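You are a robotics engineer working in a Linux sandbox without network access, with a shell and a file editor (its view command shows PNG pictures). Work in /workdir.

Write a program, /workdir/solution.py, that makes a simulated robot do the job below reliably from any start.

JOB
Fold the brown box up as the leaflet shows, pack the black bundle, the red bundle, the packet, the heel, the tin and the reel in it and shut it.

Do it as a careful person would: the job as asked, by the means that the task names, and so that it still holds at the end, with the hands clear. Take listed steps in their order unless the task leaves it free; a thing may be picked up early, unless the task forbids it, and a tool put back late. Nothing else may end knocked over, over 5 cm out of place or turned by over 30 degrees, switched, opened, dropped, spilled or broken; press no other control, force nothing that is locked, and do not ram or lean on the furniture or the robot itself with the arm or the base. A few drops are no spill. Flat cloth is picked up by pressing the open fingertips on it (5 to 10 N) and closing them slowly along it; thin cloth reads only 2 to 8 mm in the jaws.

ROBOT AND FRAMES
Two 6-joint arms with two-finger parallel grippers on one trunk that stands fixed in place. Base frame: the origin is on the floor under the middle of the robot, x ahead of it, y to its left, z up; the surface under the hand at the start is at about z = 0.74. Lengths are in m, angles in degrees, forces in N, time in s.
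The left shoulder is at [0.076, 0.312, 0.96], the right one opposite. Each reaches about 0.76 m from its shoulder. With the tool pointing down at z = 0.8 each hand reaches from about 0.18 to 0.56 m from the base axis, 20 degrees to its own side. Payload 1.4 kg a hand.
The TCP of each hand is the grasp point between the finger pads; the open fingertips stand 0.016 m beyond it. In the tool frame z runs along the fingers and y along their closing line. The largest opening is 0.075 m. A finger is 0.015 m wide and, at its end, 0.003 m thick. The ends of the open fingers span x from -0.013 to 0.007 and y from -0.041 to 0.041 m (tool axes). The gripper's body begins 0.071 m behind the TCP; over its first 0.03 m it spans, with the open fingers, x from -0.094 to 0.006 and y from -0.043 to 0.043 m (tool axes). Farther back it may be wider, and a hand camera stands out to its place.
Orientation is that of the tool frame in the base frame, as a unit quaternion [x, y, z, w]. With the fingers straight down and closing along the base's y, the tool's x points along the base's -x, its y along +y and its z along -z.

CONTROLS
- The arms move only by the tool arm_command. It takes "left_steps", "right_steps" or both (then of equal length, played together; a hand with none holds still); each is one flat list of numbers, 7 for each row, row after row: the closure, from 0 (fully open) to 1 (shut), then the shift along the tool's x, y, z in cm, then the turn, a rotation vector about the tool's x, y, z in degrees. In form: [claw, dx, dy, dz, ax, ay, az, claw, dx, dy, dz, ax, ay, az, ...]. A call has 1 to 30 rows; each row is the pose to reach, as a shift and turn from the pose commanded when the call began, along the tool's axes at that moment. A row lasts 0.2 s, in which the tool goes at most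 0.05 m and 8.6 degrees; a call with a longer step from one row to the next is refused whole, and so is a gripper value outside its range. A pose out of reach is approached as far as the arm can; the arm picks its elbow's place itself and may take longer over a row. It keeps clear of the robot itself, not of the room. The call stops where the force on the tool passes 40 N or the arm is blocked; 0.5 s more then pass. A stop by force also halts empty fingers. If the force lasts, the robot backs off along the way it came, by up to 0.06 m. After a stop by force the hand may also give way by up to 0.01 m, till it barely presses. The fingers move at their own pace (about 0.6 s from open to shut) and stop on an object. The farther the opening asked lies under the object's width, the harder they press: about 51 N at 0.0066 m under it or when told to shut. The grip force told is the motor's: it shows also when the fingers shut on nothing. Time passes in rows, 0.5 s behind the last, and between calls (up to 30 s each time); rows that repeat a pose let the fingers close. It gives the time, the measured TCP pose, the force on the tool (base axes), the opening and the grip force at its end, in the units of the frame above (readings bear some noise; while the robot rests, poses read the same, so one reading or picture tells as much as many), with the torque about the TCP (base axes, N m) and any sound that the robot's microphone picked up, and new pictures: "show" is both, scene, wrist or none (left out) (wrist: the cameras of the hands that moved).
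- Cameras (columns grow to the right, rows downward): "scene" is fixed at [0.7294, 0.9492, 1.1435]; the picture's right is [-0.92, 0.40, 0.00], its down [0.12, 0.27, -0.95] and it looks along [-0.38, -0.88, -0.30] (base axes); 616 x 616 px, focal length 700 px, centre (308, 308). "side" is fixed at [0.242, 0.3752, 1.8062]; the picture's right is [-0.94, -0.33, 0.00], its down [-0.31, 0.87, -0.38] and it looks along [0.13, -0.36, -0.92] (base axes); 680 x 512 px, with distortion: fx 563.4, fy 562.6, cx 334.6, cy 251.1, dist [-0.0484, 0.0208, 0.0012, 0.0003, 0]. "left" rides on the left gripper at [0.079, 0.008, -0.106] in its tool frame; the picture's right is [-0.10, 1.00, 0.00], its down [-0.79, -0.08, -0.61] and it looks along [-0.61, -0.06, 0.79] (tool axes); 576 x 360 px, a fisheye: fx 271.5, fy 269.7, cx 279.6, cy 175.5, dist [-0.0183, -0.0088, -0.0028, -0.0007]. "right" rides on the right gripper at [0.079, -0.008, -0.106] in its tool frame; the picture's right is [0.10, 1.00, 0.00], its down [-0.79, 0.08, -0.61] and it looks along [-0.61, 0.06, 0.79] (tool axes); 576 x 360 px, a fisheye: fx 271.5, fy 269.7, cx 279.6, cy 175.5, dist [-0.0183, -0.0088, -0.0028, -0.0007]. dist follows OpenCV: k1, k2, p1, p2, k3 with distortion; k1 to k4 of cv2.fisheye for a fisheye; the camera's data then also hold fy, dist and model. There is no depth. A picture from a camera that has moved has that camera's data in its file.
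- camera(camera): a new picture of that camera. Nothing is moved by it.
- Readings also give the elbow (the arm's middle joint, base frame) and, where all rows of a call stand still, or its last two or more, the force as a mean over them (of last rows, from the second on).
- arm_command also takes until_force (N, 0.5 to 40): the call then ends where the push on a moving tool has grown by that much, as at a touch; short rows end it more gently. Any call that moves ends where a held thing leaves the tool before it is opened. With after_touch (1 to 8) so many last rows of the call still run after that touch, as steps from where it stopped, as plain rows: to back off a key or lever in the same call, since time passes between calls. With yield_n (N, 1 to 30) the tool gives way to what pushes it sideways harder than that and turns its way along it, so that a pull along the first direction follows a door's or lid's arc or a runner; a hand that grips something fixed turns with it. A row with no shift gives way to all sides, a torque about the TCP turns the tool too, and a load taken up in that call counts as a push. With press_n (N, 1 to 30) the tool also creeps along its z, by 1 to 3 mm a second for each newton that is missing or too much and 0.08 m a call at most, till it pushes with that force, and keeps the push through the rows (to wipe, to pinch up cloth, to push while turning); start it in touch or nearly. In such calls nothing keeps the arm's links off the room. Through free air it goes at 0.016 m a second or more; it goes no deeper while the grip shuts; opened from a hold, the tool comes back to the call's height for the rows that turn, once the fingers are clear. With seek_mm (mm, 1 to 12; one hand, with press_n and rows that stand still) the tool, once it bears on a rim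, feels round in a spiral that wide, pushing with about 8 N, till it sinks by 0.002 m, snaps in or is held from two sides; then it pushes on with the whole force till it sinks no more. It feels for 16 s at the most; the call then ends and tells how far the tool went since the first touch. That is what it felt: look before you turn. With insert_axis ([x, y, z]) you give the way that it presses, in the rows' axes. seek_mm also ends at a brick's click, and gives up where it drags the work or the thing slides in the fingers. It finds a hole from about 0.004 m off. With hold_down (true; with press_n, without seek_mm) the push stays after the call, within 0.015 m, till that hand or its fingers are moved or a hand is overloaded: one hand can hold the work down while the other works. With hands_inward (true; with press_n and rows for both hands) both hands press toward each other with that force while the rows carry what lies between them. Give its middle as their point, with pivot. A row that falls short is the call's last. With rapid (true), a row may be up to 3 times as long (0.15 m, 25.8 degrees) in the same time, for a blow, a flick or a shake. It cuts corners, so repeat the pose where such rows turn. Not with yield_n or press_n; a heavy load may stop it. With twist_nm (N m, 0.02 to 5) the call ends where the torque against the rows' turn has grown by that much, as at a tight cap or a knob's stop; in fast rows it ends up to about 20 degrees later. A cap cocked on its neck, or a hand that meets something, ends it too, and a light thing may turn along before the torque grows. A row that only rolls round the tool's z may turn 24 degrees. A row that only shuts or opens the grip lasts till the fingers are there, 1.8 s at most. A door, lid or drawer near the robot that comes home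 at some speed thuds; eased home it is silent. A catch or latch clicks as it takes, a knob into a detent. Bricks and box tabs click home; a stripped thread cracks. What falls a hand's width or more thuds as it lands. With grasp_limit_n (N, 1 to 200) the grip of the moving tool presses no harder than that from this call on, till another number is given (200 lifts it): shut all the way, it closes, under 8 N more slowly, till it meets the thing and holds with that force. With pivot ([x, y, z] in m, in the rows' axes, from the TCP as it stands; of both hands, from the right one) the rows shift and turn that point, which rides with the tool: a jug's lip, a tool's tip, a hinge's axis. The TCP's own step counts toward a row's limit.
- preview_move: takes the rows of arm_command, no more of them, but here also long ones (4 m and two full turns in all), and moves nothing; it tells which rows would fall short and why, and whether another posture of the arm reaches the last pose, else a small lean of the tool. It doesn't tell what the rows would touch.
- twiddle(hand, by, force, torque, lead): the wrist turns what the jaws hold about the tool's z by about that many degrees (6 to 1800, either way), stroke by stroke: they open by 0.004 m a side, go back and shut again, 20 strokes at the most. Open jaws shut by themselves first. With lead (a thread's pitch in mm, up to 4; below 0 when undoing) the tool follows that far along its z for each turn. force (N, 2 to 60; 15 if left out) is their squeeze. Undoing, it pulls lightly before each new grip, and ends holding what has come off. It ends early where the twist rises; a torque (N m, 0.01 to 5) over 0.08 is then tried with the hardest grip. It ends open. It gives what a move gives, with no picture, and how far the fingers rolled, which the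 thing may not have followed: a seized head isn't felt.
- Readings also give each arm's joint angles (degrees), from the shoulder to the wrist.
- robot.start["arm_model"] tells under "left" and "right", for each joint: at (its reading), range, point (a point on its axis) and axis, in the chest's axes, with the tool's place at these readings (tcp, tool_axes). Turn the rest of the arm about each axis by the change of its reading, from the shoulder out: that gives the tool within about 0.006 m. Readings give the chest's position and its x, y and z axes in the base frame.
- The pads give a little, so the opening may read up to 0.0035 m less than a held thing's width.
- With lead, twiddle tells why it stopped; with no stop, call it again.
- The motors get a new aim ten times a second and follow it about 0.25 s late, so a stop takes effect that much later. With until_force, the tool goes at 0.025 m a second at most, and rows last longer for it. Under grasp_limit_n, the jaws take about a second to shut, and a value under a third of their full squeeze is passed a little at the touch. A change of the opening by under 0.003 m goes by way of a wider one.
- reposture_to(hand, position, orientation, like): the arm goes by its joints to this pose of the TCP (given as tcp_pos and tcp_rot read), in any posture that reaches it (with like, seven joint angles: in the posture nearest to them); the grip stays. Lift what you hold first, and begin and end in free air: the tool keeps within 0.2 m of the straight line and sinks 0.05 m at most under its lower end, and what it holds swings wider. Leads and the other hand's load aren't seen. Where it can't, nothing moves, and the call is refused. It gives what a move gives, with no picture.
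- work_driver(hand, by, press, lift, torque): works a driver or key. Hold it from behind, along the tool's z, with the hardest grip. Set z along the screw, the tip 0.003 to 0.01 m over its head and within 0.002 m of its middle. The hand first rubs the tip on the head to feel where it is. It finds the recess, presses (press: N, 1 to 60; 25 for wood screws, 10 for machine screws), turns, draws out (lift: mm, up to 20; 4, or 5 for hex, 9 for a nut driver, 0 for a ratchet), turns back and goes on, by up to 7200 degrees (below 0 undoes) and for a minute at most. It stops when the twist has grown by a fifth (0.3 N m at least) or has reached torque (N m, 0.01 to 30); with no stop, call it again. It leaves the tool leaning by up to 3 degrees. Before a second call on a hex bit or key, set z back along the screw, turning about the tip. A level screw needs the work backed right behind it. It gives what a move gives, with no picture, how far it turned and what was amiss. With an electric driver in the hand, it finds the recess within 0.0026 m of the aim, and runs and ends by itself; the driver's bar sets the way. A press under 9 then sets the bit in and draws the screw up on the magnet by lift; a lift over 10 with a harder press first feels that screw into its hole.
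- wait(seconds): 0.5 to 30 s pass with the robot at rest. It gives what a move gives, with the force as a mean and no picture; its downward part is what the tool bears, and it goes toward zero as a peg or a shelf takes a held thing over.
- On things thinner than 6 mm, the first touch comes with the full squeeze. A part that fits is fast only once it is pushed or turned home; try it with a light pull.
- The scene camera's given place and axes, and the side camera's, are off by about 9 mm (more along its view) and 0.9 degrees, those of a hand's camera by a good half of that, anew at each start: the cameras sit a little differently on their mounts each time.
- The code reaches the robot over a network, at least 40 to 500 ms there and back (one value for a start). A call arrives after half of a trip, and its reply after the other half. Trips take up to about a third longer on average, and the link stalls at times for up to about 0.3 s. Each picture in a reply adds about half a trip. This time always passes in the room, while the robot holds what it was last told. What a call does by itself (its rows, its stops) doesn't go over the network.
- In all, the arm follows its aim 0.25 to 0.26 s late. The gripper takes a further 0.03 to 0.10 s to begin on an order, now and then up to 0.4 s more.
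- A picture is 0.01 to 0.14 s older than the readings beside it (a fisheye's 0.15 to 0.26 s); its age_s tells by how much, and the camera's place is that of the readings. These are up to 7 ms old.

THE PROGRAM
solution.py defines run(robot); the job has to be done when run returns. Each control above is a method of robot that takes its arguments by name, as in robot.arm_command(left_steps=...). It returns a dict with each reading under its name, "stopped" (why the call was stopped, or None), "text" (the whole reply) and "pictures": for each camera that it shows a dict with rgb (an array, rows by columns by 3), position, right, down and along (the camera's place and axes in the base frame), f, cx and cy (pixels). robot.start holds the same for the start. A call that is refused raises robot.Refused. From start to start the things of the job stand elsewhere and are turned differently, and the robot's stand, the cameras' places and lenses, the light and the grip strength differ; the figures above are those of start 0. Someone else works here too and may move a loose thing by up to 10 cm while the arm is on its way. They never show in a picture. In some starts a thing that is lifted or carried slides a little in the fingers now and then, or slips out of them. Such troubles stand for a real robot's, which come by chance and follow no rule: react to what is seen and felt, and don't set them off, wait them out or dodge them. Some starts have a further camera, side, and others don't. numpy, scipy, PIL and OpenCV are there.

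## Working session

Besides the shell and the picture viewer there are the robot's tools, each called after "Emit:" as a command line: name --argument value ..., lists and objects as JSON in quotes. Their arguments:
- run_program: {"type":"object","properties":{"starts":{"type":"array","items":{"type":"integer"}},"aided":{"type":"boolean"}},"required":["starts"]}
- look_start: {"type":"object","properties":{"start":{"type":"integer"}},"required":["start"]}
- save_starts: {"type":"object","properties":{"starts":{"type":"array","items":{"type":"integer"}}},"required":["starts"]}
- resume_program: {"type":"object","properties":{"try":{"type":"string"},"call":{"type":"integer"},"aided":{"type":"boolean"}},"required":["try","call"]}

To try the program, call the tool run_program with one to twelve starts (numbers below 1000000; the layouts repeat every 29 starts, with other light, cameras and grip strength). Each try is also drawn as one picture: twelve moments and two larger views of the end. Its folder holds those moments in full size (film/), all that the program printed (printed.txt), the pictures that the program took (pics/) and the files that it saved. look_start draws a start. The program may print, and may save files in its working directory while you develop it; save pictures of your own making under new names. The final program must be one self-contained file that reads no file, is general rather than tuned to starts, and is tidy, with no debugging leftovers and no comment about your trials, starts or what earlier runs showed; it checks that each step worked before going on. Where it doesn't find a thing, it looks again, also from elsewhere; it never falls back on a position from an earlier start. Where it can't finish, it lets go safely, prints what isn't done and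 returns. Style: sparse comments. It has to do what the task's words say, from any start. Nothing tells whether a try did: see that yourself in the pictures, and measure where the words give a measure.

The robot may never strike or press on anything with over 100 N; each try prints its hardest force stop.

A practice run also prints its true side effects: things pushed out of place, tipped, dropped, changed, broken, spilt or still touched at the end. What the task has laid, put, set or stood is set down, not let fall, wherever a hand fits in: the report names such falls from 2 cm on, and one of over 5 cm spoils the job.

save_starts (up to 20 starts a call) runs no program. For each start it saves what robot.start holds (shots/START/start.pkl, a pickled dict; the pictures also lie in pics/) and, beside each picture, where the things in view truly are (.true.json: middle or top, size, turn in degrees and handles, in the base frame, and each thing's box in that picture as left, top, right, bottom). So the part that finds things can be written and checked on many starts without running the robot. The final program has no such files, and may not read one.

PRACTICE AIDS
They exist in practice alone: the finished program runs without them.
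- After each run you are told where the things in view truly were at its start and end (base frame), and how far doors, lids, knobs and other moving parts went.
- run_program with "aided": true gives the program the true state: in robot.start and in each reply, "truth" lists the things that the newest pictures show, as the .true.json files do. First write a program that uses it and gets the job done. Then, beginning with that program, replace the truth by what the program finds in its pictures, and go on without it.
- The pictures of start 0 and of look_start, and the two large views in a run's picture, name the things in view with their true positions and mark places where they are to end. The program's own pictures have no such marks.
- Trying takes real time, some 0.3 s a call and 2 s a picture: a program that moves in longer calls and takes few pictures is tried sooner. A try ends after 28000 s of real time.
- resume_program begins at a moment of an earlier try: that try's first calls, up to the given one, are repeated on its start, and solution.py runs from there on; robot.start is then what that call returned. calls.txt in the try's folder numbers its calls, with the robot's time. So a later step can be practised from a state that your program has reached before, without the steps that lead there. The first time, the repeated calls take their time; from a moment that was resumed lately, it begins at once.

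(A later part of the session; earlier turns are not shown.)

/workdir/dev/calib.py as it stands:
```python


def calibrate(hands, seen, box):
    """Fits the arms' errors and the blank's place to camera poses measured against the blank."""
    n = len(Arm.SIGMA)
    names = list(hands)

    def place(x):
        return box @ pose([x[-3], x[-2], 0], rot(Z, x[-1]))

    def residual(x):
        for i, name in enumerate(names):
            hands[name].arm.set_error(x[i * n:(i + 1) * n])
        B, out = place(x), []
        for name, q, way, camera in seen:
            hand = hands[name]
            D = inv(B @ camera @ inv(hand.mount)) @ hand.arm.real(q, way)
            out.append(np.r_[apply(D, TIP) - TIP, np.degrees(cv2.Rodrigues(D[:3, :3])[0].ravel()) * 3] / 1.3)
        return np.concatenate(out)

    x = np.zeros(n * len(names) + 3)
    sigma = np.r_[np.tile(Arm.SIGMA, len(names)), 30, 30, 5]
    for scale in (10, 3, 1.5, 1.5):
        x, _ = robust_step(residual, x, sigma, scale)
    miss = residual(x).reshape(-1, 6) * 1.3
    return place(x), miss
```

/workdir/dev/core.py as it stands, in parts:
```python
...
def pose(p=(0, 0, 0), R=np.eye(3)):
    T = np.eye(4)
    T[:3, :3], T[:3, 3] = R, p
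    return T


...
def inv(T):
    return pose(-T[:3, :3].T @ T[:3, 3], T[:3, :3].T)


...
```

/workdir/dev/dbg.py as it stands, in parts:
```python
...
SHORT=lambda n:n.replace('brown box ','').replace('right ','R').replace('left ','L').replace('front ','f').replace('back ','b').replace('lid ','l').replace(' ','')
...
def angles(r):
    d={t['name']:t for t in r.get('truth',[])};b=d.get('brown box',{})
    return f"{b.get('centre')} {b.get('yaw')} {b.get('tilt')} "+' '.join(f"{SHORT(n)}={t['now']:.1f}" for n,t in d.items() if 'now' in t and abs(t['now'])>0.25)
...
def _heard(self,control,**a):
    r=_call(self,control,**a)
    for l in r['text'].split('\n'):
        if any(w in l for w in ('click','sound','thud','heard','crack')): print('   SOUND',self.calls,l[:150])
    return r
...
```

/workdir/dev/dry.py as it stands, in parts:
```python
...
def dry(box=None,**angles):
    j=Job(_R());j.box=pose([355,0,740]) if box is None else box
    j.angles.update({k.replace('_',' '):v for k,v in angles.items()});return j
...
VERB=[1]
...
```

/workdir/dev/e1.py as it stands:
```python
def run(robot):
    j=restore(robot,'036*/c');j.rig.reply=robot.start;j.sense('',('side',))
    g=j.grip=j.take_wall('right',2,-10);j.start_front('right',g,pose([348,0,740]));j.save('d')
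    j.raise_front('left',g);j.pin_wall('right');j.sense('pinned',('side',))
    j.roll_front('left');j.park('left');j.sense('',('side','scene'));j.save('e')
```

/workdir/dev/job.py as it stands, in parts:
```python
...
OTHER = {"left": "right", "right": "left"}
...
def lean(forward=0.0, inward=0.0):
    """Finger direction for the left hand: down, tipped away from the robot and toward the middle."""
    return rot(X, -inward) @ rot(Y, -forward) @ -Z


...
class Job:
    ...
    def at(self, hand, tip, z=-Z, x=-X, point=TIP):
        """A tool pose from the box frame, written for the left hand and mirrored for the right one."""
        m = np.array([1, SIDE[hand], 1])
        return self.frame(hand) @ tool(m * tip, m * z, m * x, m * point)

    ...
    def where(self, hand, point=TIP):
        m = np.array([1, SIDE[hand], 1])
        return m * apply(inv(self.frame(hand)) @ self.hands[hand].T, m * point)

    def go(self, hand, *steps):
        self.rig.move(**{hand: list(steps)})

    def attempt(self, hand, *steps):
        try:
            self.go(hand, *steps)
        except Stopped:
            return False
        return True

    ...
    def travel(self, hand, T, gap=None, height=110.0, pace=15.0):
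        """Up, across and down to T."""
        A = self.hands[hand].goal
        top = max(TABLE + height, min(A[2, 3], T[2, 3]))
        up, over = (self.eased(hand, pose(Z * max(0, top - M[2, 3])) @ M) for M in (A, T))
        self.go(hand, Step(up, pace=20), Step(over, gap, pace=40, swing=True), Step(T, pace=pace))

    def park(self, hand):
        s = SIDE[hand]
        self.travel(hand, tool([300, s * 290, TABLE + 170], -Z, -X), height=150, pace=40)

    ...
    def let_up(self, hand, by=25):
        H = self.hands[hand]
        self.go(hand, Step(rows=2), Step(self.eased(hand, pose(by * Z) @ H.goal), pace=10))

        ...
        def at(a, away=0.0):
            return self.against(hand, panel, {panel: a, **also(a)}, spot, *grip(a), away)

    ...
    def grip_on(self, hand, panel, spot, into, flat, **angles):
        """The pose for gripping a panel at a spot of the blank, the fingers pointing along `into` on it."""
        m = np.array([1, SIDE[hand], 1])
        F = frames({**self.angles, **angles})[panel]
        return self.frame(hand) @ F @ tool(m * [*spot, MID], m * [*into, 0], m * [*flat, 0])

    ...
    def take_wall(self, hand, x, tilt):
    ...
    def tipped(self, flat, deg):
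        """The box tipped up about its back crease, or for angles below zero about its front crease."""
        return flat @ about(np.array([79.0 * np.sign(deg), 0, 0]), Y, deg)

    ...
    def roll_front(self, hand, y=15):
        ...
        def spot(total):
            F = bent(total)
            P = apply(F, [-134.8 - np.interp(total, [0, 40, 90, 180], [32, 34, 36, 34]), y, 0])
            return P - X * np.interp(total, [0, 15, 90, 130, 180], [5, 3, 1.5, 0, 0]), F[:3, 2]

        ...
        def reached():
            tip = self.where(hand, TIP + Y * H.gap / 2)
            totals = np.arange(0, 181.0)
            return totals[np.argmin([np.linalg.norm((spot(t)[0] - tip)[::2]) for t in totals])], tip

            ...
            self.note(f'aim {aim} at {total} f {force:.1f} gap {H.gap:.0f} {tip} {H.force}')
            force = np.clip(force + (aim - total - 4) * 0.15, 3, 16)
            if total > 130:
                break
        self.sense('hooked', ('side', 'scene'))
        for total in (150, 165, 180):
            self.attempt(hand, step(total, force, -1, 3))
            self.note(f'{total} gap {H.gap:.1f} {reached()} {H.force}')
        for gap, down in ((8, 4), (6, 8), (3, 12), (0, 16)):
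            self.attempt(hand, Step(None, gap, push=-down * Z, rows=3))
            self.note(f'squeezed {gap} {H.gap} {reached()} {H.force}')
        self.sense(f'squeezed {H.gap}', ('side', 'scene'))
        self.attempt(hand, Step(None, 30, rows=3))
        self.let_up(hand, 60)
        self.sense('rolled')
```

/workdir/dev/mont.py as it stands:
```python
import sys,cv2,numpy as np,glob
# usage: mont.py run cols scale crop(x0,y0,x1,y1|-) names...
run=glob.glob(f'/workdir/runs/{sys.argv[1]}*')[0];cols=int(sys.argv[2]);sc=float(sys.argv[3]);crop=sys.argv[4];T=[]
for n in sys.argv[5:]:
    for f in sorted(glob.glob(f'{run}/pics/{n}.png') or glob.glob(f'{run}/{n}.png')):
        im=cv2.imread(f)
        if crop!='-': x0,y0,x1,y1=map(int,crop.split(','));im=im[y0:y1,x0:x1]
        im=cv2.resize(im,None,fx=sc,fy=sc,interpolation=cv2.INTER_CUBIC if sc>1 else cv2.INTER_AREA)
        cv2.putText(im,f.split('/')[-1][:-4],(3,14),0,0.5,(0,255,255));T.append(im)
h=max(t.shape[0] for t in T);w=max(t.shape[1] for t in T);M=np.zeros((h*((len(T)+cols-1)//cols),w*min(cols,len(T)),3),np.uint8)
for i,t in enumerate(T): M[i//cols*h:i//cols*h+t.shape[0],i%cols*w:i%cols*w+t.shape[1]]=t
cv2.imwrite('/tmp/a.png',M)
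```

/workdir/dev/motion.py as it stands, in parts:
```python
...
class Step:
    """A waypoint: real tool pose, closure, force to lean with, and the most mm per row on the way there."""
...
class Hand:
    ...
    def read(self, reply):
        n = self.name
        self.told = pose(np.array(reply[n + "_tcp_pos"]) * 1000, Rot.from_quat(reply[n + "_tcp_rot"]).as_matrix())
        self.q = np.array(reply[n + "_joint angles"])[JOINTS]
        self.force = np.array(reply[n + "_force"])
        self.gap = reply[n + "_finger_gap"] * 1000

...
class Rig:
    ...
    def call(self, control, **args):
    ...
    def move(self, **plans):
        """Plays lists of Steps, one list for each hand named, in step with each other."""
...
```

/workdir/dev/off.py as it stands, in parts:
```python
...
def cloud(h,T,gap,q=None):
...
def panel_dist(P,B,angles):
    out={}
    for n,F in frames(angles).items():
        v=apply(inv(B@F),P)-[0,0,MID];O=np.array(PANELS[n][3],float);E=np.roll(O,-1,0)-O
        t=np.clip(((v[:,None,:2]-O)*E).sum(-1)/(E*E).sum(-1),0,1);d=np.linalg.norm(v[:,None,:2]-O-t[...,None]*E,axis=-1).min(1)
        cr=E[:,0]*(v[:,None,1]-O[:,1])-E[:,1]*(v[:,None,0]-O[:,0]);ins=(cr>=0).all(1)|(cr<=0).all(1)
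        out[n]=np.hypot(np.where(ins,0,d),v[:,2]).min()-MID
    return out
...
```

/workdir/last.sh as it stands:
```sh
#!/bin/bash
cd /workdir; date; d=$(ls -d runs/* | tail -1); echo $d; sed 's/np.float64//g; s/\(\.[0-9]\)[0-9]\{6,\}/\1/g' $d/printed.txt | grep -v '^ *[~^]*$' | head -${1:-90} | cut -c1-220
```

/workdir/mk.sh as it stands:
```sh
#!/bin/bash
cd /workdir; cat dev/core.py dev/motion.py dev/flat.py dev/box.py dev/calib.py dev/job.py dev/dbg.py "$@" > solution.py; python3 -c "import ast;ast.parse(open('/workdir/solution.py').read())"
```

```bash
cd /workdir && ./last.sh | tail -n +12 | cut -c1-200; python3 dev/mont.py 041 3 1.6 200,180,500,440 '*_scene'
```

```text
#118 front up [0.36, -0.01, 0.741] -93.0 0 Rside=91.1 innerwall=4.3 walltop=5.8 Rbear=87.1 fwall=89.7 Rfear=89.6 Lfear=90.6 bwall=0.3
#119 aim 20 at 27.0 f 5.0 gap 55 [-67.1  10.3  85.4] [-5.1  2.2  4.3] [0.36, -0.01, 0.741] -93.0 0 Rside=91.1 innerwall=9.0 walltop=12.2 fwall=90.6 Rbear=87.1 Rfear=90.1 Lfear=93.8 bwall=0.4
#120 aim 47.0 at 39.0 f 3.4 gap 55 [-62.   10.4  78.5] [-5.3  2.9  6.5] [0.36, -0.01, 0.741] -93.0 0 Rside=91.1 innerwall=12.3 walltop=21.6 fwall=90.7 Rbear=87.0 Rfear=91.8 Lfear=96.9 bwall=0.4
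#121 aim 59.0 at 56.0 f 4.0 gap 55 [-56.3  12.7  70.9] [-4.4  3.3  5.4] [0.36, -0.01, 0.741] -93.0 0 Rside=91.1 walltop=41.7 innerwall=12.3 fwall=90.7 Rbear=87.0 Rfear=92.4 Lfear=104.3 bwall=0.4
#122 aim 76.0 at 79.0 f 3.8 gap 55 [-51.1  12.8  60.1] [-4.2  2.6  7.4] [0.36, -0.01, 0.741] -93.0 0 Rside=91.1 walltop=65.1 innerwall=12.3 fwall=90.7 Rbear=87.0 Rfear=92.4 Lfear=112.9 Lside=80.4
#123 aim 99.0 at 104.0 f 3.0 gap 50 [-50.8  13.   48.6] [-2.3  2.3 11.7] [0.36, -0.01, 0.741] -93.0 0 Rside=91.1 walltop=88.4 innerwall=11.3 fwall=90.6 Rbear=87.0 Lfear=107.5 Rfear=91.7 Lside=91.6
#124 aim 124.0 at 106.0 f 3.0 gap 44 [-51.5  12.2  47.3] [-4.1  6.1 21.2] [0.36, -0.01, 0.741] -93.0 0 Rside=91.2 walltop=89.4 innerwall=11.2 fwall=90.6 Rbear=87.0 Lfear=106.5 Rfear=90.1 Lside=91.6
#125 aim 126.0 at 109.0 f 5.1 gap 42 [-52.2  11.3  46.1] [-4.   5.  22.5] [0.36, -0.01, 0.741] -93.0 0 Rside=91.2 walltop=89.3 innerwall=11.9 fwall=90.6 Rbear=87.0 Lfear=106.0 Rfear=90.1 Lside=91.6
#126 aim 129.0 at 109.0 f 7.0 gap 41 [-51.   10.8  45.9] [-4.   4.9 23.8] [0.36, -0.01, 0.741] -93.0 0 Rside=91.2 walltop=89.0 innerwall=13.1 fwall=90.6 Rbear=87.0 Lfear=105.4 Rfear=90.1 Lside=91.7
#127 aim 129.0 at 111.0 f 9.4 gap 41 [-51.6  10.   45.4] [-2.5  4.6 26.8] [0.36, -0.01, 0.741] -93.0 0 Rside=91.2 walltop=88.7 innerwall=14.4 fwall=90.6 Rbear=87.0 Lfear=104.7 Rfear=90.1 Lside=91.7
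#128 aim 131.0 at 119.0 f 11.5 gap 40 [-53.   10.1  42.2] [-3.5  4.7 26.6] [0.36, -0.01, 0.741] -93.0 0 Rside=91.2 walltop=88.2 innerwall=16.6 fwall=90.6 Rbear=87.0 Lfear=103.8 Rfear=90.1 Lside=91.7
#129 aim 139.0 at 126.0 f 12.7 gap 35 [-54.8   9.8  39.6] [-2.1  5.1 26.6] [0.36, -0.01, 0.741] -93.0 0 Rside=91.2 walltop=87.0 innerwall=20.6 fwall=90.6 Lfear=102.6 Rbear=87.0 Rfear=90.1 Lside=91.7
#130 aim 140 at 165.0 f 14.1 gap 34 [-59.   18.5   6.6] [ 3.9 -1.7  3. ] [0.36, -0.01, 0.741] -93.0 0 Rside=91.2 innerwall=61.1 fwall=89.1 walltop=97.2 Lfear=89.6 Rbear=87.0 Rfear=89.6 Lside=90.0
#132 hooked [0.36, -0.01, 0.741] -93.0 0 Rside=91.2 innerwall=61.1 fwall=89.1 walltop=97.2 Lfear=89.6 Rbear=87.0 Rfear=89.6 Lside=90.0
#133 150 gap 26.5 ((166.0), array([-59.8,  18. ,   6.7])) [0.7 2.2 2.8] [0.359, -0.01, 0.741] -93.0 0 Rside=91.2 innerwall=63.0 fwall=88.7 walltop=96.3 Lfear=89.5 Rbear=87.0 Rfear=89.6 Lside=90.0
#134 165 gap 18.1 ((174.0), array([-66.5,  17.2,   7.8])) [ 3.3 -0.9  1.1] [0.359, -0.01, 0.741] -93.0 0 Rside=91.3 innerwall=92.8 fwall=88.9 walltop=76.5 Lfear=89.5 Rbear=87.0 Rfear=89.6 Lside=88.4
#135 180 gap 9.3 ((180.0), array([-74.5,  16.9,   7.3])) [ 4.8  0.4 -0.9] [0.359, -0.01, 0.741] -93.0 0 Rside=91.3 fwall=89.9 innerwall=107.1 walltop=73.1 Lfear=89.6 Rbear=87.0 Rfear=89.6 Lside=88.5
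#136 squeezed 8 8.6 ((180.0), array([-74.9,  17.6,   7.2])) [ 2.1 -1.  -0.5] [0.359, -0.01, 0.741] -93.0 0 Rside=91.3 fwall=90.0 innerwall=107.5 walltop=72.7 Lfear=89.6 Rbear=87.0 Rfear=89.6 Lside=88.
#137 squeezed 6 8.6 ((180.0), array([-74.9,  18.6,   6.5])) [-0.1 -0.7 -0.6] [0.359, -0.01, 0.741] -93.0 0 Rside=91.3 fwall=90.0 innerwall=107.5 walltop=72.7 Lfear=89.6 Rbear=87.0 Rfear=89.6 Lside=88.
#138 squeezed 3 8.6 ((180.0), array([-75.5,  18.7,   6.5])) [ 1.5 -0.2  2.1] [0.359, -0.01, 0.741] -93.0 0 Rside=91.3 fwall=90.0 innerwall=107.5 walltop=72.7 Lfear=89.6 Rbear=87.0 Rfear=89.6 Lside=88.
#139 squeezed 0 8.6 ((180.0), array([-76.8,  19.2,   5.7])) [ 0.6 -0.3  6.4] [0.359, -0.01, 0.741] -93.0 0 Rside=91.3 fwall=90.0 innerwall=107.5 walltop=72.7 Lfear=89.6 Rbear=87.0 Rfear=89.6 Lside=88.
#141 squeezed 8.6 [0.359, -0.01, 0.741] -93.0 0 Rside=91.3 fwall=90.0 innerwall=107.5 walltop=72.7 Lfear=89.6 Rbear=87.0 Rfear=89.6 Lside=88.5
#143 rolled [0.359, -0.01, 0.741] -93.0 0 Rside=91.3 walltop=75.5 innerwall=103.4 fwall=89.6 Rbear=87.0 Lfear=89.6 Rfear=89.6 Lside=88.5
#146  [0.359, -0.01, 0.741] -93.0 0 Rside=91.3 Rbear=87.0 Rfear=89.6 innerwall=102.5 walltop=76.4 fwall=89.6 bwall=0.5 Lfear=89.6
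== saved e at call 146
```

```bash
cd /workdir && python3 - <<'EOF'
s=open('dev/job.py').read()
s=s.replace("[0, 40, 90, 180], [32, 34, 36, 34]","[0, 40, 90, 130, 180], [39, 40, 41, 38, 34]")
a=s.index("        for gap, down in ((8, 4)")
s=s[:a]+'''        self.attempt(hand, Step(None, 3, rows=2))
        self.note(f'squeezed {H.gap} {reached()} {H.force}')
        print(self.rig.reply['text'])
        x = self.where(hand)[0]
        self.attempt(hand, Step(None, 24, rows=2))
        self.go(hand, Step(self.at(hand, [x, y, 66], z, Y), pace=12), Step(None, 0, rows=2))
        self.note('above')
        for f in (0, 6, 12, 20):
            self.attempt(hand, Step(self.at(hand, [x, y, 50], z, Y), push=-f * Z, pace=5, rows=2))
            self.note(f'top {f} {self.where(hand)} {H.force}')
        self.let_up(hand, 60)
        self.sense('rolled')
'''
open('dev/job.py','w').write(s)
s=open('dev/dbg.py').read()
s=s.replace("if any(w in l for w in ('click','sound','thud','heard','crack')): print","if any(w in l for w in ('click','sound','thud','heard','crack','micro')): print")
open('dev/dbg.py','w').write(s)
EOF
./mk.sh dev/e1.py
```

```text
(no output)
```

Emit:
resume_program --try "runs/036_start10" --call 101 --aided true

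```text
start 10: the program ran to its end; ended at 283 s after 41 calls; force stops 0; side effects: fb box right side is still touched; picture: runs/042_start10/film.png
truly, at the start (base frame, m): brown box middle [0.392, 0.04, 0.741], turned -90.0 degrees; black bundle middle [0.257, 0.29, 0.75], turned 21.0 degrees; brown box inside top [0.393, 0.04, 0.743], turned -90.0 degrees; red bundle middle [0.434, -0.251, 0.75], turned -116.0 degrees; packet middle [0.478, 0.25, 0.751], turned 163.0 degrees; heel middle [0.68, -0.226, 0.751], turned 73.0 degrees; tin middle [0.585, -0.205, 0.75], turned -2.0 degrees; reel middle [0.565, 0.24, 0.755], turned 147.0 degrees; yellow duster middle [0.373, -0.577, 0.74]; pink sock middle [0.64, -0.682, 0.743]; brown box left front ear middle [0.287, 0.172, 0.741], turned to -0.0 degrees (shut 90.0, open 0.0); brown box left side middle [0.392, 0.171, 0.741], turned to 0.0 degrees (shut 90.0, open 0.0)
truly, at the end (base frame, m): brown box middle [0.357, -0.01, 0.741], turned -93.0 degrees; black bundle middle [0.257, 0.29, 0.75], turned 21.0 degrees; brown box inside top [0.359, -0.01, 0.743], turned -93.0 degrees; red bundle middle [0.434, -0.251, 0.75], turned -116.0 degrees; packet middle [0.478, 0.25, 0.751], turned 163.0 degrees; heel middle [0.68, -0.226, 0.751], turned 73.0 degrees; tin middle [0.585, -0.205, 0.75], turned -2.0 degrees; reel middle [0.565, 0.24, 0.755], turned 147.0 degrees; brown box right side middle [0.352, -0.116, 0.766], turned to 91.3 degrees (shut 90.0, open 0.0); brown box right back ear middle [0.43, -0.093, 0.765], turned to 87.0 degrees (shut 90.0, open 0.0); brown box right front ear middle [0.277, -0.083, 0.765], turned to 89.6 degrees (shut 90.0, open 0.0); brown box inner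 wall middle [0.285, -0.006, 0.767], turned to 94.3 degrees (shut 90.0, open 0.0); brown box wall top middle [0.281, -0.006, 0.791], turned to 84.8 degrees (shut 90.0, open 0.0); brown box front wall middle [0.278, -0.006, 0.766], turned to 89.4 degrees (shut 90.0, open 0.0); brown box back wall middle [0.461, -0.016, 0.742], turned to 0.3 degrees (shut 90.0, open 0.0); brown box left back ear middle [0.443, 0.065, 0.766], turned to 78.6 degrees (shut 90.0, open 0.0)
truly, parts that move: brown box left front ear turns from 90 (shut) to 0 (open) degrees: -0 at the start, -0 to 110.9 on the way, 89.6 at the end; brown box left side turns from 90 (shut) to 0 (open) degrees: 0 at the start, 0 to 91.7 on the way, 88.9 at the end; brown box right back ear turns from 90 (shut) to 0 (open) degrees: 87.3 at the start, 87 to 87.3 on the way, 87 at the end; brown box back wall turns from 90 (shut) to 0 (open) degrees: 0 at the start, -1.5 to 12.6 on the way, 0.3 at the end; brown box right side turns from 90 (shut) to 0 (open) degrees: 63.2 at the start, 61.9 to 91.4 on the way, 91.3 at the end; brown box lid turns from 90 (shut) to 0 (open) degrees: 0 at the start, 0 to 0 on the way, 0 at the end; brown box left back ear turns from 90 (shut) to 0 (open) degrees: 78.7 at the start, 78.6 to 78.7 on the way, 78.6 at the end; brown box right lid wing turns from 90 (shut) to 0 (open) degrees: 0.1 at the start, 0.1 to 0.1 on the way, 0.1 at the end
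3,  11.9,  13.3])) [ 1.4 -0.8  0.9] [0.358, -0.01, 0.741] -93.0 0 Rside=91.3 innerwall=105.7 fwall=90.5 walltop=68.9 Lfear=90.2 Rbear=87.1 Rfear=90.0 Lside=88.5
#131 180 gap 9.6 (np.float64(180.0), array([-73. ,  11.7,  13.1])) [-0.9 -0.4 -0.1] [0.357, -0.01, 0.742] -93.0 0 Rside=91.4 innerwall=102.6 fwall=89.7 walltop=77.8 Lfear=89.7 Rbear=87.1 Rfear=89.6 Lside=88.6
#132 squeezed 8.4 (np.float64(180.0), array([-73.5,  11.7,  13.1])) [ 0.4  0.2 -0.2] [0.357, -0.01, 0.742] -93.0 0 Rside=91.4 innerwall=103.1 fwall=90.0 walltop=77.3 Lfear=89.6 Rbear=87.1 Rfear=89.6 Lside=88.7
time_s: 267.3
left_tcp_pos: [0.2803, -0.0072, 0.774]
left_tcp_rot: [0.707, 0.668, -0.164, 0.166]
left_force: [0.4, 0.2, -0.2]
left_ft_torque: [-0.03, -0.1, 0.04]
left_finger_gap: 0.0084
left_grasp_force: 34.8
left_joint angles: [51.0, 28.5, 0.0, 121.1, 9.2, 72.9, -39.1]
left_elbow: [0.1521, 0.1857, 1.1924]
right_tcp_pos: [0.3554, -0.1188, 0.7794]
right_tcp_rot: [0.046, 0.992, -0.012, -0.114]
right_force: [0.1, -0.1, 1.2]
right_ft_torque: [0.02, 0.09, 0.0]
right_finger_gap: 0.0021
right_grasp_force: 59.8
right_joint angles: [25.5, 48.3, 0.0, 87.0, 56.9, 85.1, 30.2]
right_elbow: [0.255, -0.209, 1.1347]
left joints allow a turn about the tool's z of: [80.0, -160.0]
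chest position: [0.0, -0.0001, 0.9599]
chest axes: [[1.0, 0.0, 0.0], [0.0, 1.0, 0.0], [0.0, 0.0, 1.0]]
#134 above [0.357, -0.01, 0.742] -93.0 0 Rside=91.3 walltop=78.2 innerwall=100.7 fwall=89.5 Rbear=87.0 Lfear=89.6 Rfear=89.6 Lside=88.6
#135 top 0 [-80.3  15.9  54.3] [-0.4  2.8  5.3] [0.357, -0.01, 0.741] -93.0 0 Rside=91.3 walltop=79.3 innerwall=99.8 fwall=89.5 Lfear=89.6 Rbear=87.0 Rfear=89.6 Lside=88.7
   SOUND 136 heard: click, click
#136 top 6 [-79.5  17.   53.7] [-0.6  1.5 10.4] [0.357, -0.01, 0.742] -93.0 0 Rside=91.3 walltop=80.5 innerwall=98.5 fwall=89.5 Lfear=89.6 Rbear=87.0 Rfear=89.6 Lside=88.7
#137 top 12 [-80.3  17.7  52.7] [-0.7  2.  18.7] [0.357, -0.01, 0.742] -93.0 0 Rside=91.3 walltop=80.5 innerwall=98.5 fwall=89.5 Lfear=89.6 Rbear=87.0 Rfear=89.6 Lside=88.7
#138 top 20 [-84.7  20.   48.6] [-0.8  1.2 24.4] [0.357, -0.01, 0.742] -93.0 0 Rside=91.3 walltop=83.9 innerwall=95.2 fwall=89.5 Lfear=89.6 Rbear=87.0 Rfear=89.6 Lside=88.9
#139 rolled [0.357, -0.01, 0.741] -93.0 0 Rside=91.3 walltop=84.8 Rbear=87.0 Rfear=89.6 innerwall=94.3 fwall=89.4 Lfear=89.6 bwall=0.3
#142  [0.357, -0.01, 0.741] -93.0 0 Rside=91.3 Rbear=87.0 Rfear=89.6 innerwall=94.3 walltop=84.8 fwall=89.4 bwall=0.3 Lbear=78.6
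== saved e at call 142
```

```bash
cd /workdir && ./last.sh | tail -n +12 | cut -c1-200 | head -40
```

```text
#118 front up [0.358, -0.01, 0.741] -93.0 0 Rside=91.2 innerwall=4.3 walltop=5.7 Rbear=87.1 fwall=88.9 Rfear=89.6 Lfear=89.4 bwall=0.3
#119 aim 20 at 30.0 f 5.0 gap 55 [-61.4  10.5  92.3] [-4.4  1.6  3.2] [0.358, -0.01, 0.741] -93.0 0 Rside=91.2 innerwall=10.5 walltop=13.4 Rbear=87.1 fwall=90.6 Rfear=90.1 Lfear=94.2 bwall=0.4
#120 aim 50.0 at 49.0 f 3.0 gap 55 [-53.2  10.8  79.6] [-2.8  2.7  4.7] [0.358, -0.01, 0.741] -93.0 0 Rside=91.2 innerwall=13.3 walltop=32.9 fwall=90.6 Rbear=87.1 Rfear=90.1 Lfear=100.8 bwall=0.4
#121 aim 69.0 at 71.0 f 3.0 gap 55 [-47.1  11.5  66.5] [-3.5  2.3  5.2] [0.358, -0.01, 0.741] -93.0 0 Rside=91.2 walltop=56.7 innerwall=13.3 fwall=90.6 Rbear=87.1 Rfear=90.1 Lfear=110.9 Lside=76.2
#122 aim 91.0 at 101.0 f 3.0 gap 55 [-44.7  11.9  49.8] [-2.3  0.   6.3] [0.358, -0.01, 0.741] -93.0 0 Rside=91.2 walltop=85.5 innerwall=11.8 fwall=90.6 Rbear=87.1 Lfear=107.9 Rfear=90.4 Lside=90.6
#123 aim 121.0 at 109.0 f 3.0 gap 49 [-45.1  11.6  44.9] [-2.7  4.3 17.7] [0.358, -0.01, 0.741] -93.0 0 Rside=91.3 walltop=90.1 innerwall=12.9 fwall=90.6 Rbear=87.1 Lfear=103.7 Rfear=90.1 Lside=91.7
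#124 aim 129.0 at 112.0 f 4.2 gap 43 [-42.7   8.5  42.4] [-2.1  4.1 18.5] [0.358, -0.01, 0.741] -93.0 0 Rside=91.3 walltop=88.8 innerwall=16.8 fwall=90.6 Rbear=87.1 Lfear=102.8 Rfear=90.1 Lside=91.7
#125 aim 132.0 at 121.0 f 6.2 gap 42 [-41.4   5.4  36.1] [-1.4  2.8 14.7] [0.358, -0.01, 0.741] -93.0 0 Rside=91.3 walltop=84.0 innerwall=31.0 fwall=90.5 Rbear=87.1 Lfear=100.5 Rfear=90.7 Lside=91.7
#126 aim 140 at 146.0 f 7.2 gap 37 [-47.7  11.2  17.5] [1.6 0.1 4.9] [0.358, -0.01, 0.741] -93.0 0 innerwall=44.4 Rside=91.3 fwall=88.9 walltop=97.7 Lfear=89.6 Rbear=87.1 Rfear=89.6 Lside=90.0
#128 hooked [0.358, -0.01, 0.741] -93.0 0 innerwall=44.4 Rside=91.3 fwall=88.9 walltop=97.7 Lfear=89.6 Rbear=87.1 Rfear=89.6 Lside=90.0
#129 150 gap 27.0 ((161.0), array([-57.7,  12.2,  12.3])) [0.9 0.9 4.4] [0.358, -0.01, 0.741] -93.0 0 Rside=91.3 innerwall=59.4 fwall=88.9 walltop=97.5 Lfear=89.6 Rbear=87.1 Rfear=89.6 Lside=90.0
#130 165 gap 12.9 ((177.0), array([-69.3,  11.9,  13.3])) [ 1.4 -0.8  0.9] [0.358, -0.01, 0.741] -93.0 0 Rside=91.3 innerwall=105.7 fwall=90.5 walltop=68.9 Lfear=90.2 Rbear=87.1 Rfear=90.0 Lside=88.5
#131 180 gap 9.6 ((180.0), array([-73. ,  11.7,  13.1])) [-0.9 -0.4 -0.1] [0.357, -0.01, 0.742] -93.0 0 Rside=91.4 innerwall=102.6 fwall=89.7 walltop=77.8 Lfear=89.7 Rbear=87.1 Rfear=89.6 Lside=88.6
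#132 squeezed 8.4 ((180.0), array([-73.5,  11.7,  13.1])) [ 0.4  0.2 -0.2] [0.357, -0.01, 0.742] -93.0 0 Rside=91.4 innerwall=103.1 fwall=90.0 walltop=77.3 Lfear=89.6 Rbear=87.1 Rfear=89.6 Lside=88.7
time_s: 267.3
left_tcp_pos: [0.2803, -0.0072, 0.774]
left_tcp_rot: [0.707, 0.668, -0.164, 0.166]
left_force: [0.4, 0.2, -0.2]
left_ft_torque: [-0.03, -0.1, 0.04]
left_finger_gap: 0.0084
left_grasp_force: 34.8
left_joint angles: [51.0, 28.5, 0.0, 121.1, 9.2, 72.9, -39.1]
left_elbow: [0.1521, 0.1857, 1.1924]
right_tcp_pos: [0.3554, -0.1188, 0.7794]
right_tcp_rot: [0.046, 0.992, -0.012, -0.114]
right_force: [0.1, -0.1, 1.2]
right_ft_torque: [0.02, 0.09, 0.0]
right_finger_gap: 0.0021
right_grasp_force: 59.8
right_joint angles: [25.5, 48.3, 0.0, 87.0, 56.9, 85.1, 30.2]
right_elbow: [0.255, -0.209, 1.1347]
left joints allow a turn about the tool's z of: [80.0, -160.0]
chest position: [0.0, -0.0001, 0.9599]
chest axes: [[1.0, 0.0, 0.0], [0.0, 1.0, 0.0], [0.0, 0.0, 1.0]]
#134 above [0.357, -0.01, 0.742] -93.0 0 Rside=91.3 walltop=78.2 innerwall=100.7 fwall=89.5 Rbear=87.0 Lfear=89.6 Rfear=89.6 Lside=88.6
#135 top 0 [-80.3  15.9  54.3] [-0.4  2.8  5.3] [0.357, -0.01, 0.741] -93.0 0 Rside=91.3 walltop=79.3 innerwall=99.8 fwall=89.5 Lfear=89.6 Rbear=87.0 Rfear=89.6 Lside=88.7
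   SOUND 136 heard: click, click
#136 top 6 [-79.5  17.   53.7] [-0.6  1.5 10.4] [0.357, -0.01, 0.742] -93.0 0 Rside=91.3 walltop=80.5 innerwall=98.5 fwall=89.5 Lfear=89.6 Rbear=87.0 Rfear=89.6 Lside=88.7
#137 top 12 [-80.3  17.7  52.7] [-0.7  2.  18.7] [0.357, -0.01, 0.742] -93.0 0 Rside=91.3 walltop=80.5 innerwall=98.5 fwall=89.5 Lfear=89.6 Rbear=87.0 Rfear=89.6 Lside=88.7
#138 top 20 [-84.7  20.   48.6] [-0.8  1.2 24.4] [0.357, -0.01, 0.742] -93.0 0 Rside=91.3 walltop=83.9 innerwall=95.2 fwall=89.5 Lfear=89.6 Rbear=87.0 Rfear=89.6 Lside=88.9
```

```bash
cd /workdir && cat > /tmp/t2.py <<'EOF'
exec(open('/workdir/dev/off.py').read());exec(open('/workdir/dev/dry.py').read())
base=dict(left_side=90,right_side=90,front=90,top=90,inner=90,left_front_ear=90,right_front_ear=90,left_back_ear=85,right_back_ear=85)
j=dry(pose([350,0,740]),**base);arm=HH['left'].arm
for back,lid in ((48,0),(48,20),(48,33),(90,0)):
  for cone in (0,15,30,45,60):
    s=f'back {back} lid {lid} cone {cone}: '
    for w in (0,45,90,120,135):
        c=np.radians(cone)
        T=j.grip_on('left','left wing',(243 if cone>20 else 230,127),(-np.sin(c),-np.cos(c)),(-1,0.01) if cone<50 else (0,1),back=back,lid=lid,**{'left wing':w})
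        C,q,room=cloud('left',T,4)
        A={**j.angles,'back':back,'lid':lid,'left wing':w}
        d={}
        for k,P in C.items():
            for n,v in panel_dist(P,j.box,A).items():
                if n!='left wing' and v<8: d[k[0]+'-'+SHORT(n)]=int(v)
        s+=f" | {w}: {room:.0f} z{min(P[:,2].min() for P in C.values())-740:.0f} {d if d else ''}"
    print(s)
EOF
python3 /tmp/t2.py
```

```text
back 48 lid 0 cone 0:  | 0: -3 z22  | 45: 49 z94  | 90: 66 z127  | 120: 35 z112  | 135: -99 z94 
back 48 lid 0 cone 15:  | 0: -99 z48  | 45: 49 z121  | 90: 58 z128  | 120: 17 z124  | 135: -99 z121 
back 48 lid 0 cone 30:  | 0: -99 z86  | 45: 34 z131  | 90: 28 z138  | 120: -99 z135  | 135: -99 z131 
back 48 lid 0 cone 45:  | 0: -99 z117  | 45: -99 z132  | 90: -99 z139  | 120: -99 z136  | 135: -99 z132 {'f-flap': 7}
back 48 lid 0 cone 60:  | 0: -99 z119  | 45: -99 z133  | 90: -99 z138 {'f-flap': 6} | 120: -99 z135 {'f-lid': 7, 'f-flap': -1} | 135: -99 z133 {'t-lid': 4, 't-flap': 5, 'f-lid': 3, 'f-flap': -1}
back 48 lid 20 cone 0:  | 0: -3 z28  | 45: 37 z68  | 90: 40 z89  | 120: 20 z78  | 135: 11 z68 
back 48 lid 20 cone 15:  | 0: 8 z59  | 45: 51 z106  | 90: 55 z129  | 120: 34 z117  | 135: 8 z106 
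back 48 lid 20 cone 30:  | 0: -5 z108  | 45: 57 z147  | 90: 64 z151  | 120: 29 z149  | 135: -7 z147 
back 48 lid 20 cone 45:  | 0: -99 z140  | 45: 43 z148  | 90: 40 z152  | 120: 11 z150  | 135: -99 z148 {'f-flap': 7}
back 48 lid 20 cone 60:  | 0: -99 z141  | 45: 14 z149  | 90: 13 z153 {'f-flap': 6} | 120: -99 z151 {'f-lid': 7, 'f-flap': -1} | 135: -99 z149 {'t-lid': 4, 't-flap': 5, 'f-lid': 3, 'f-flap': -1}
back 48 lid 33 cone 0:  | 0: -3 z32  | 45: 10 z49  | 90: 20 z57 {'c-Lside': 5} | 120: 10 z53  | 135: -13 z49 
back 48 lid 33 cone 15:  | 0: 13 z66  | 45: 34 z85  | 90: 38 z95  | 120: 23 z90  | 135: 16 z85 
back 48 lid 33 cone 30:  | 0: 26 z117  | 45: 51 z138  | 90: 54 z148  | 120: 38 z143  | 135: 16 z138 
back 48 lid 33 cone 45:  | 0: 19 z148  | 45: 65 z151  | 90: 62 z153  | 120: 34 z152  | 135: 13 z151 {'f-flap': 7}
back 48 lid 33 cone 60:  | 0: 11 z148  | 45: 41 z152  | 90: 39 z153 {'f-flap': 6} | 120: 21 z153 {'f-lid': 7, 'f-flap': -1} | 135: 7 z152 {'t-lid': 4, 't-flap': 5, 'f-lid': 3, 'f-flap': -1}
back 90 lid 0 cone 0:  | 0: -3 z48  | 45: -14 z48  | 90: -8 z48 {'c-front': 0, 'c-top': 1, 'c-inner': 0, 'c-Lside': 0, 'c-Lfear': 0} | 120: 0 z48 {'c-front': -1, 'c-top': 1, 'c-inner': -1} | 135: -14 z48 
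back 90 lid 0 cone 15:  | 0: 13 z82  | 45: 18 z82  | 90: 24 z82  | 120: 14 z82  | 135: -5 z82 
back 90 lid 0 cone 30:  | 0: 29 z134  | 45: 32 z134  | 90: 38 z134  | 120: 29 z134  | 135: 18 z134 
back 90 lid 0 cone 45:  | 0: 39 z162  | 45: 48 z162  | 90: 53 z162  | 120: 43 z162  | 135: 23 z162 {'f-flap': 7}
back 90 lid 0 cone 60:  | 0: 32 z163  | 45: 56 z163  | 90: 52 z163 {'f-flap': 6} | 120: 35 z163 {'f-lid': 7, 'f-flap': -1} | 135: 23 z163 {'t-lid': 4, 't-flap': 5, 'f-lid': 3, 'f-flap': -1}
```

```bash
cd /workdir
python3 - <<'EOF'
s=open('dev/job.py').read()
a=s.index("        self.attempt(hand, Step(None, 3, rows=2))")
s=s[:a]+'''        self.attempt(hand, Step(None, 3, rows=2))
        x = self.where(hand)[0] + 2.5
        self.attempt(hand, Step(None, 24, rows=2))
        self.go(hand, Step(self.at(hand, [x, y, 66], z, Y), pace=12), Step(None, 0, rows=2))
        for f in (4, 14):
            self.attempt(hand, Step(self.at(hand, [x, y, 50], z, Y), push=-f * Z, pace=5, rows=2))
            self.note(f'top {f} {self.where(hand)} {H.force}')
        self.let_up(hand, 60)
        self.sense('rolled')

    def let_go(self, hand, gap=30, by=55):
        H = self.hands[hand]
        self.attempt(hand, Step(None, gap, rows=3))
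        self.go(hand, Step(H.goal @ pose(-by * Z), pace=14))

    def take_front(self, hand):
        """Grips the front wall, leaning out of the other hand's way, and presses the box on the table."""
        T = self.at(hand, [-75.7, 50, 28], lean(0, 40), Y)
        self.travel(hand, pose(45 * Z) @ T, 40, height=90)
        self.go(hand, Step(T, pace=10), Step(T, 2, rows=3), Step(None, push=-10 * Z, rows=2))
        self.note(f'front grip {self.hands[hand].gap}')

    def wing_pose(self, hand, back, lid, wing):
        name = hand + " wing"
        return self.grip_on(hand, name, (228, 124), (-0.4, -1), (-1, 0), back=back, lid=lid, **{name: wing})

    def take_wing(self, hand):
        T = self.wing_pose(hand, self.angles["back"], self.angles["lid"], 28)
        self.travel(hand, T @ pose(-55 * Z), 50, height=150)
        self.rig.call('camera', camera=hand)
        self.go(hand, Step(T, pace=10), Step(T, 0, rows=5))
        self.note(f'wing grip {self.hands[hand].gap}')

    def shape(self, hand, at, *keys):
        """Carries a gripped panel through these sets of fold angles."""
        steps = []
        for a, b in zip(np.array(keys[:-1], float), np.array(keys[1:], float)):
            count = int(np.abs(b - a).max() / 8) + 1
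            steps += [Step(at(hand, *(a + (b - a) * (k + 1) / count)), pace=16) for k in range(count)]
        self.go(hand, *steps)
        self.note(str(keys[-1]))

    def start_back(self, hand, grip):
        """Tips the box forward for the hand to take its wing, and lowers it while that hand keeps the lid up."""
        other, flat = OTHER[hand], self.box
        grip = inv(flat) @ self.hands[other].goal
        self.go(other, Step(rows=2), *[Step(pose(2 * Z) @ self.tipped(flat, -a) @ grip, pace=14) for a in (15, 30, 45)])
        self.box = pose(2 * Z) @ self.tipped(flat, -45)
        self.note('forward')
        self.take_wing(hand)
        wing, wall = [], []
        for a in np.linspace(45, 0, 7)[1:]:
            self.box = self.tipped(flat, -a)
            wing.append(Step(self.wing_pose(hand, (45 - a) * 1.2, 0, 28 + (45 - a) * 0.6), pace=16))
            wall.append(Step(self.box @ grip, pace=16))
        self.rig.move(**{hand: wing, other: wall})
        self.sense('lowered', ('scene',))

    def flap_pose(self, hand, back, lid, flap):
        return self.grip_on(hand, "flap", (297, 45), (-1, -0.45), (0, 1), back=back, lid=lid, flap=flap)

    def fold_flap(self, hand):
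        back, lid = self.angles["back"], self.angles["lid"]
        T = self.flap_pose(hand, back, lid, 30)
        self.travel(hand, T @ pose(-45 * Z), 50, height=200)
        self.rig.call('camera', camera=hand)
        self.go(hand, Step(T, pace=10), Step(T, 0, rows=5))
        self.note(f'flap grip {self.hands[hand].gap}')
        self.shape(hand, self.flap_pose, (back, lid, 30), (35, 12, 138))
        self.shape(hand, self.flap_pose, (35, 12, 138), (42, 20, 78))
        self.let_go(hand, 40)
        self.sense('flap', ('scene', 'side'))
'''
open('dev/job.py','w').write(s)
EOF
cat > dev/e2.py <<'EOF'
def lid_stage(j):
    j.start_back('left',None)
    j.let_go('right');j.take_front('right');j.sense('',('side',))
    W=j.wing_pose
    j.shape('left',W,(54,0,55),(92,0,60))
    j.shape('left',W,(92,0,60),(48,64,70))
    j.shape('left',W,(48,64,70),(48,32,80),(48,32,138))
    j.shape('left',W,(48,32,138),(48,30,76))
    j.let_go('left',40);j.angles.update({'back':48,'lid':30,'left wing':76});j.sense('',('scene','side'))
    j.let_go('right');j.park('right');j.take_front('left');j.sense('',('side',))
    j.take_wing('right');b,l=j.angles['back'],j.angles['lid']
    j.shape('right',W,(b,l,28),(48,32,138));j.shape('right',W,(48,32,138),(48,30,76))
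    j.let_go('right',40);j.angles.update({'right wing':76});j.sense('',('scene','side'))
    j.fold_flap('right');j.park('right');j.let_go('left');j.park('left');j.sense('',('scene','side'))
EOF
cat > /tmp/t.py <<'EOF'
exec(open('/workdir/dev/off.py').read());exec(open('/workdir/dev/dry.py').read());exec(open('/workdir/dev/e2.py').read())
base=dict(left_side=90,right_side=90,front=90,top=90,inner=90,left_front_ear=90,right_front_ear=90,left_back_ear=85,right_back_ear=85)
j=dry(pose([355,0,740]),**base);j.park('left');j.park('right');VERB[0]=2
j.take_wall('right',2,-10);lid_stage(j)
EOF
python3 /tmp/t.py 2>&1 | tail -40
```

```text
   travel<park ['left'] lroom=8
   travel<take_wall ['right'] 
   take_wall ['right'] 
 wall grip 0.0 [  2.  106.5  16. ] [   2.  -106.5   16. ]
   take_wall ['right'] 
   start_back<lid_stage ['right'] rcam-PLATE=1
   travel<take_wing<start_back<lid_stage ['left'] lroom=6
   take_wing<start_back<lid_stage ['left'] 
   start_back<lid_stage ['left', 'right'] rcam-PLATE=18
   let_go<lid_stage ['right'] 
   let_go<lid_stage ['right'] 
   travel<take_front<lid_stage ['right'] 
   take_front<lid_stage ['right'] 
   shape<lid_stage ['left'] 
Traceback (most recent call last):
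  File "/tmp/t.py", line 4, in <module>
    j.take_wall('right',2,-10);lid_stage(j)
                               ~~~~~~~~~^^^
  File "<string>", line 6, in lid_stage
  File "<string>", line 869, in shape
  File "<string>", line 582, in go
  File "<string>", line 366, in move
  File "<string>", line 11, in _rows2
  File "<string>", line 324, in rows
Failed: the left arm cannot reach [398. 115. 876.] [ 36.  27. 163. -95. 106.  -6.] -7.42368300850417
```

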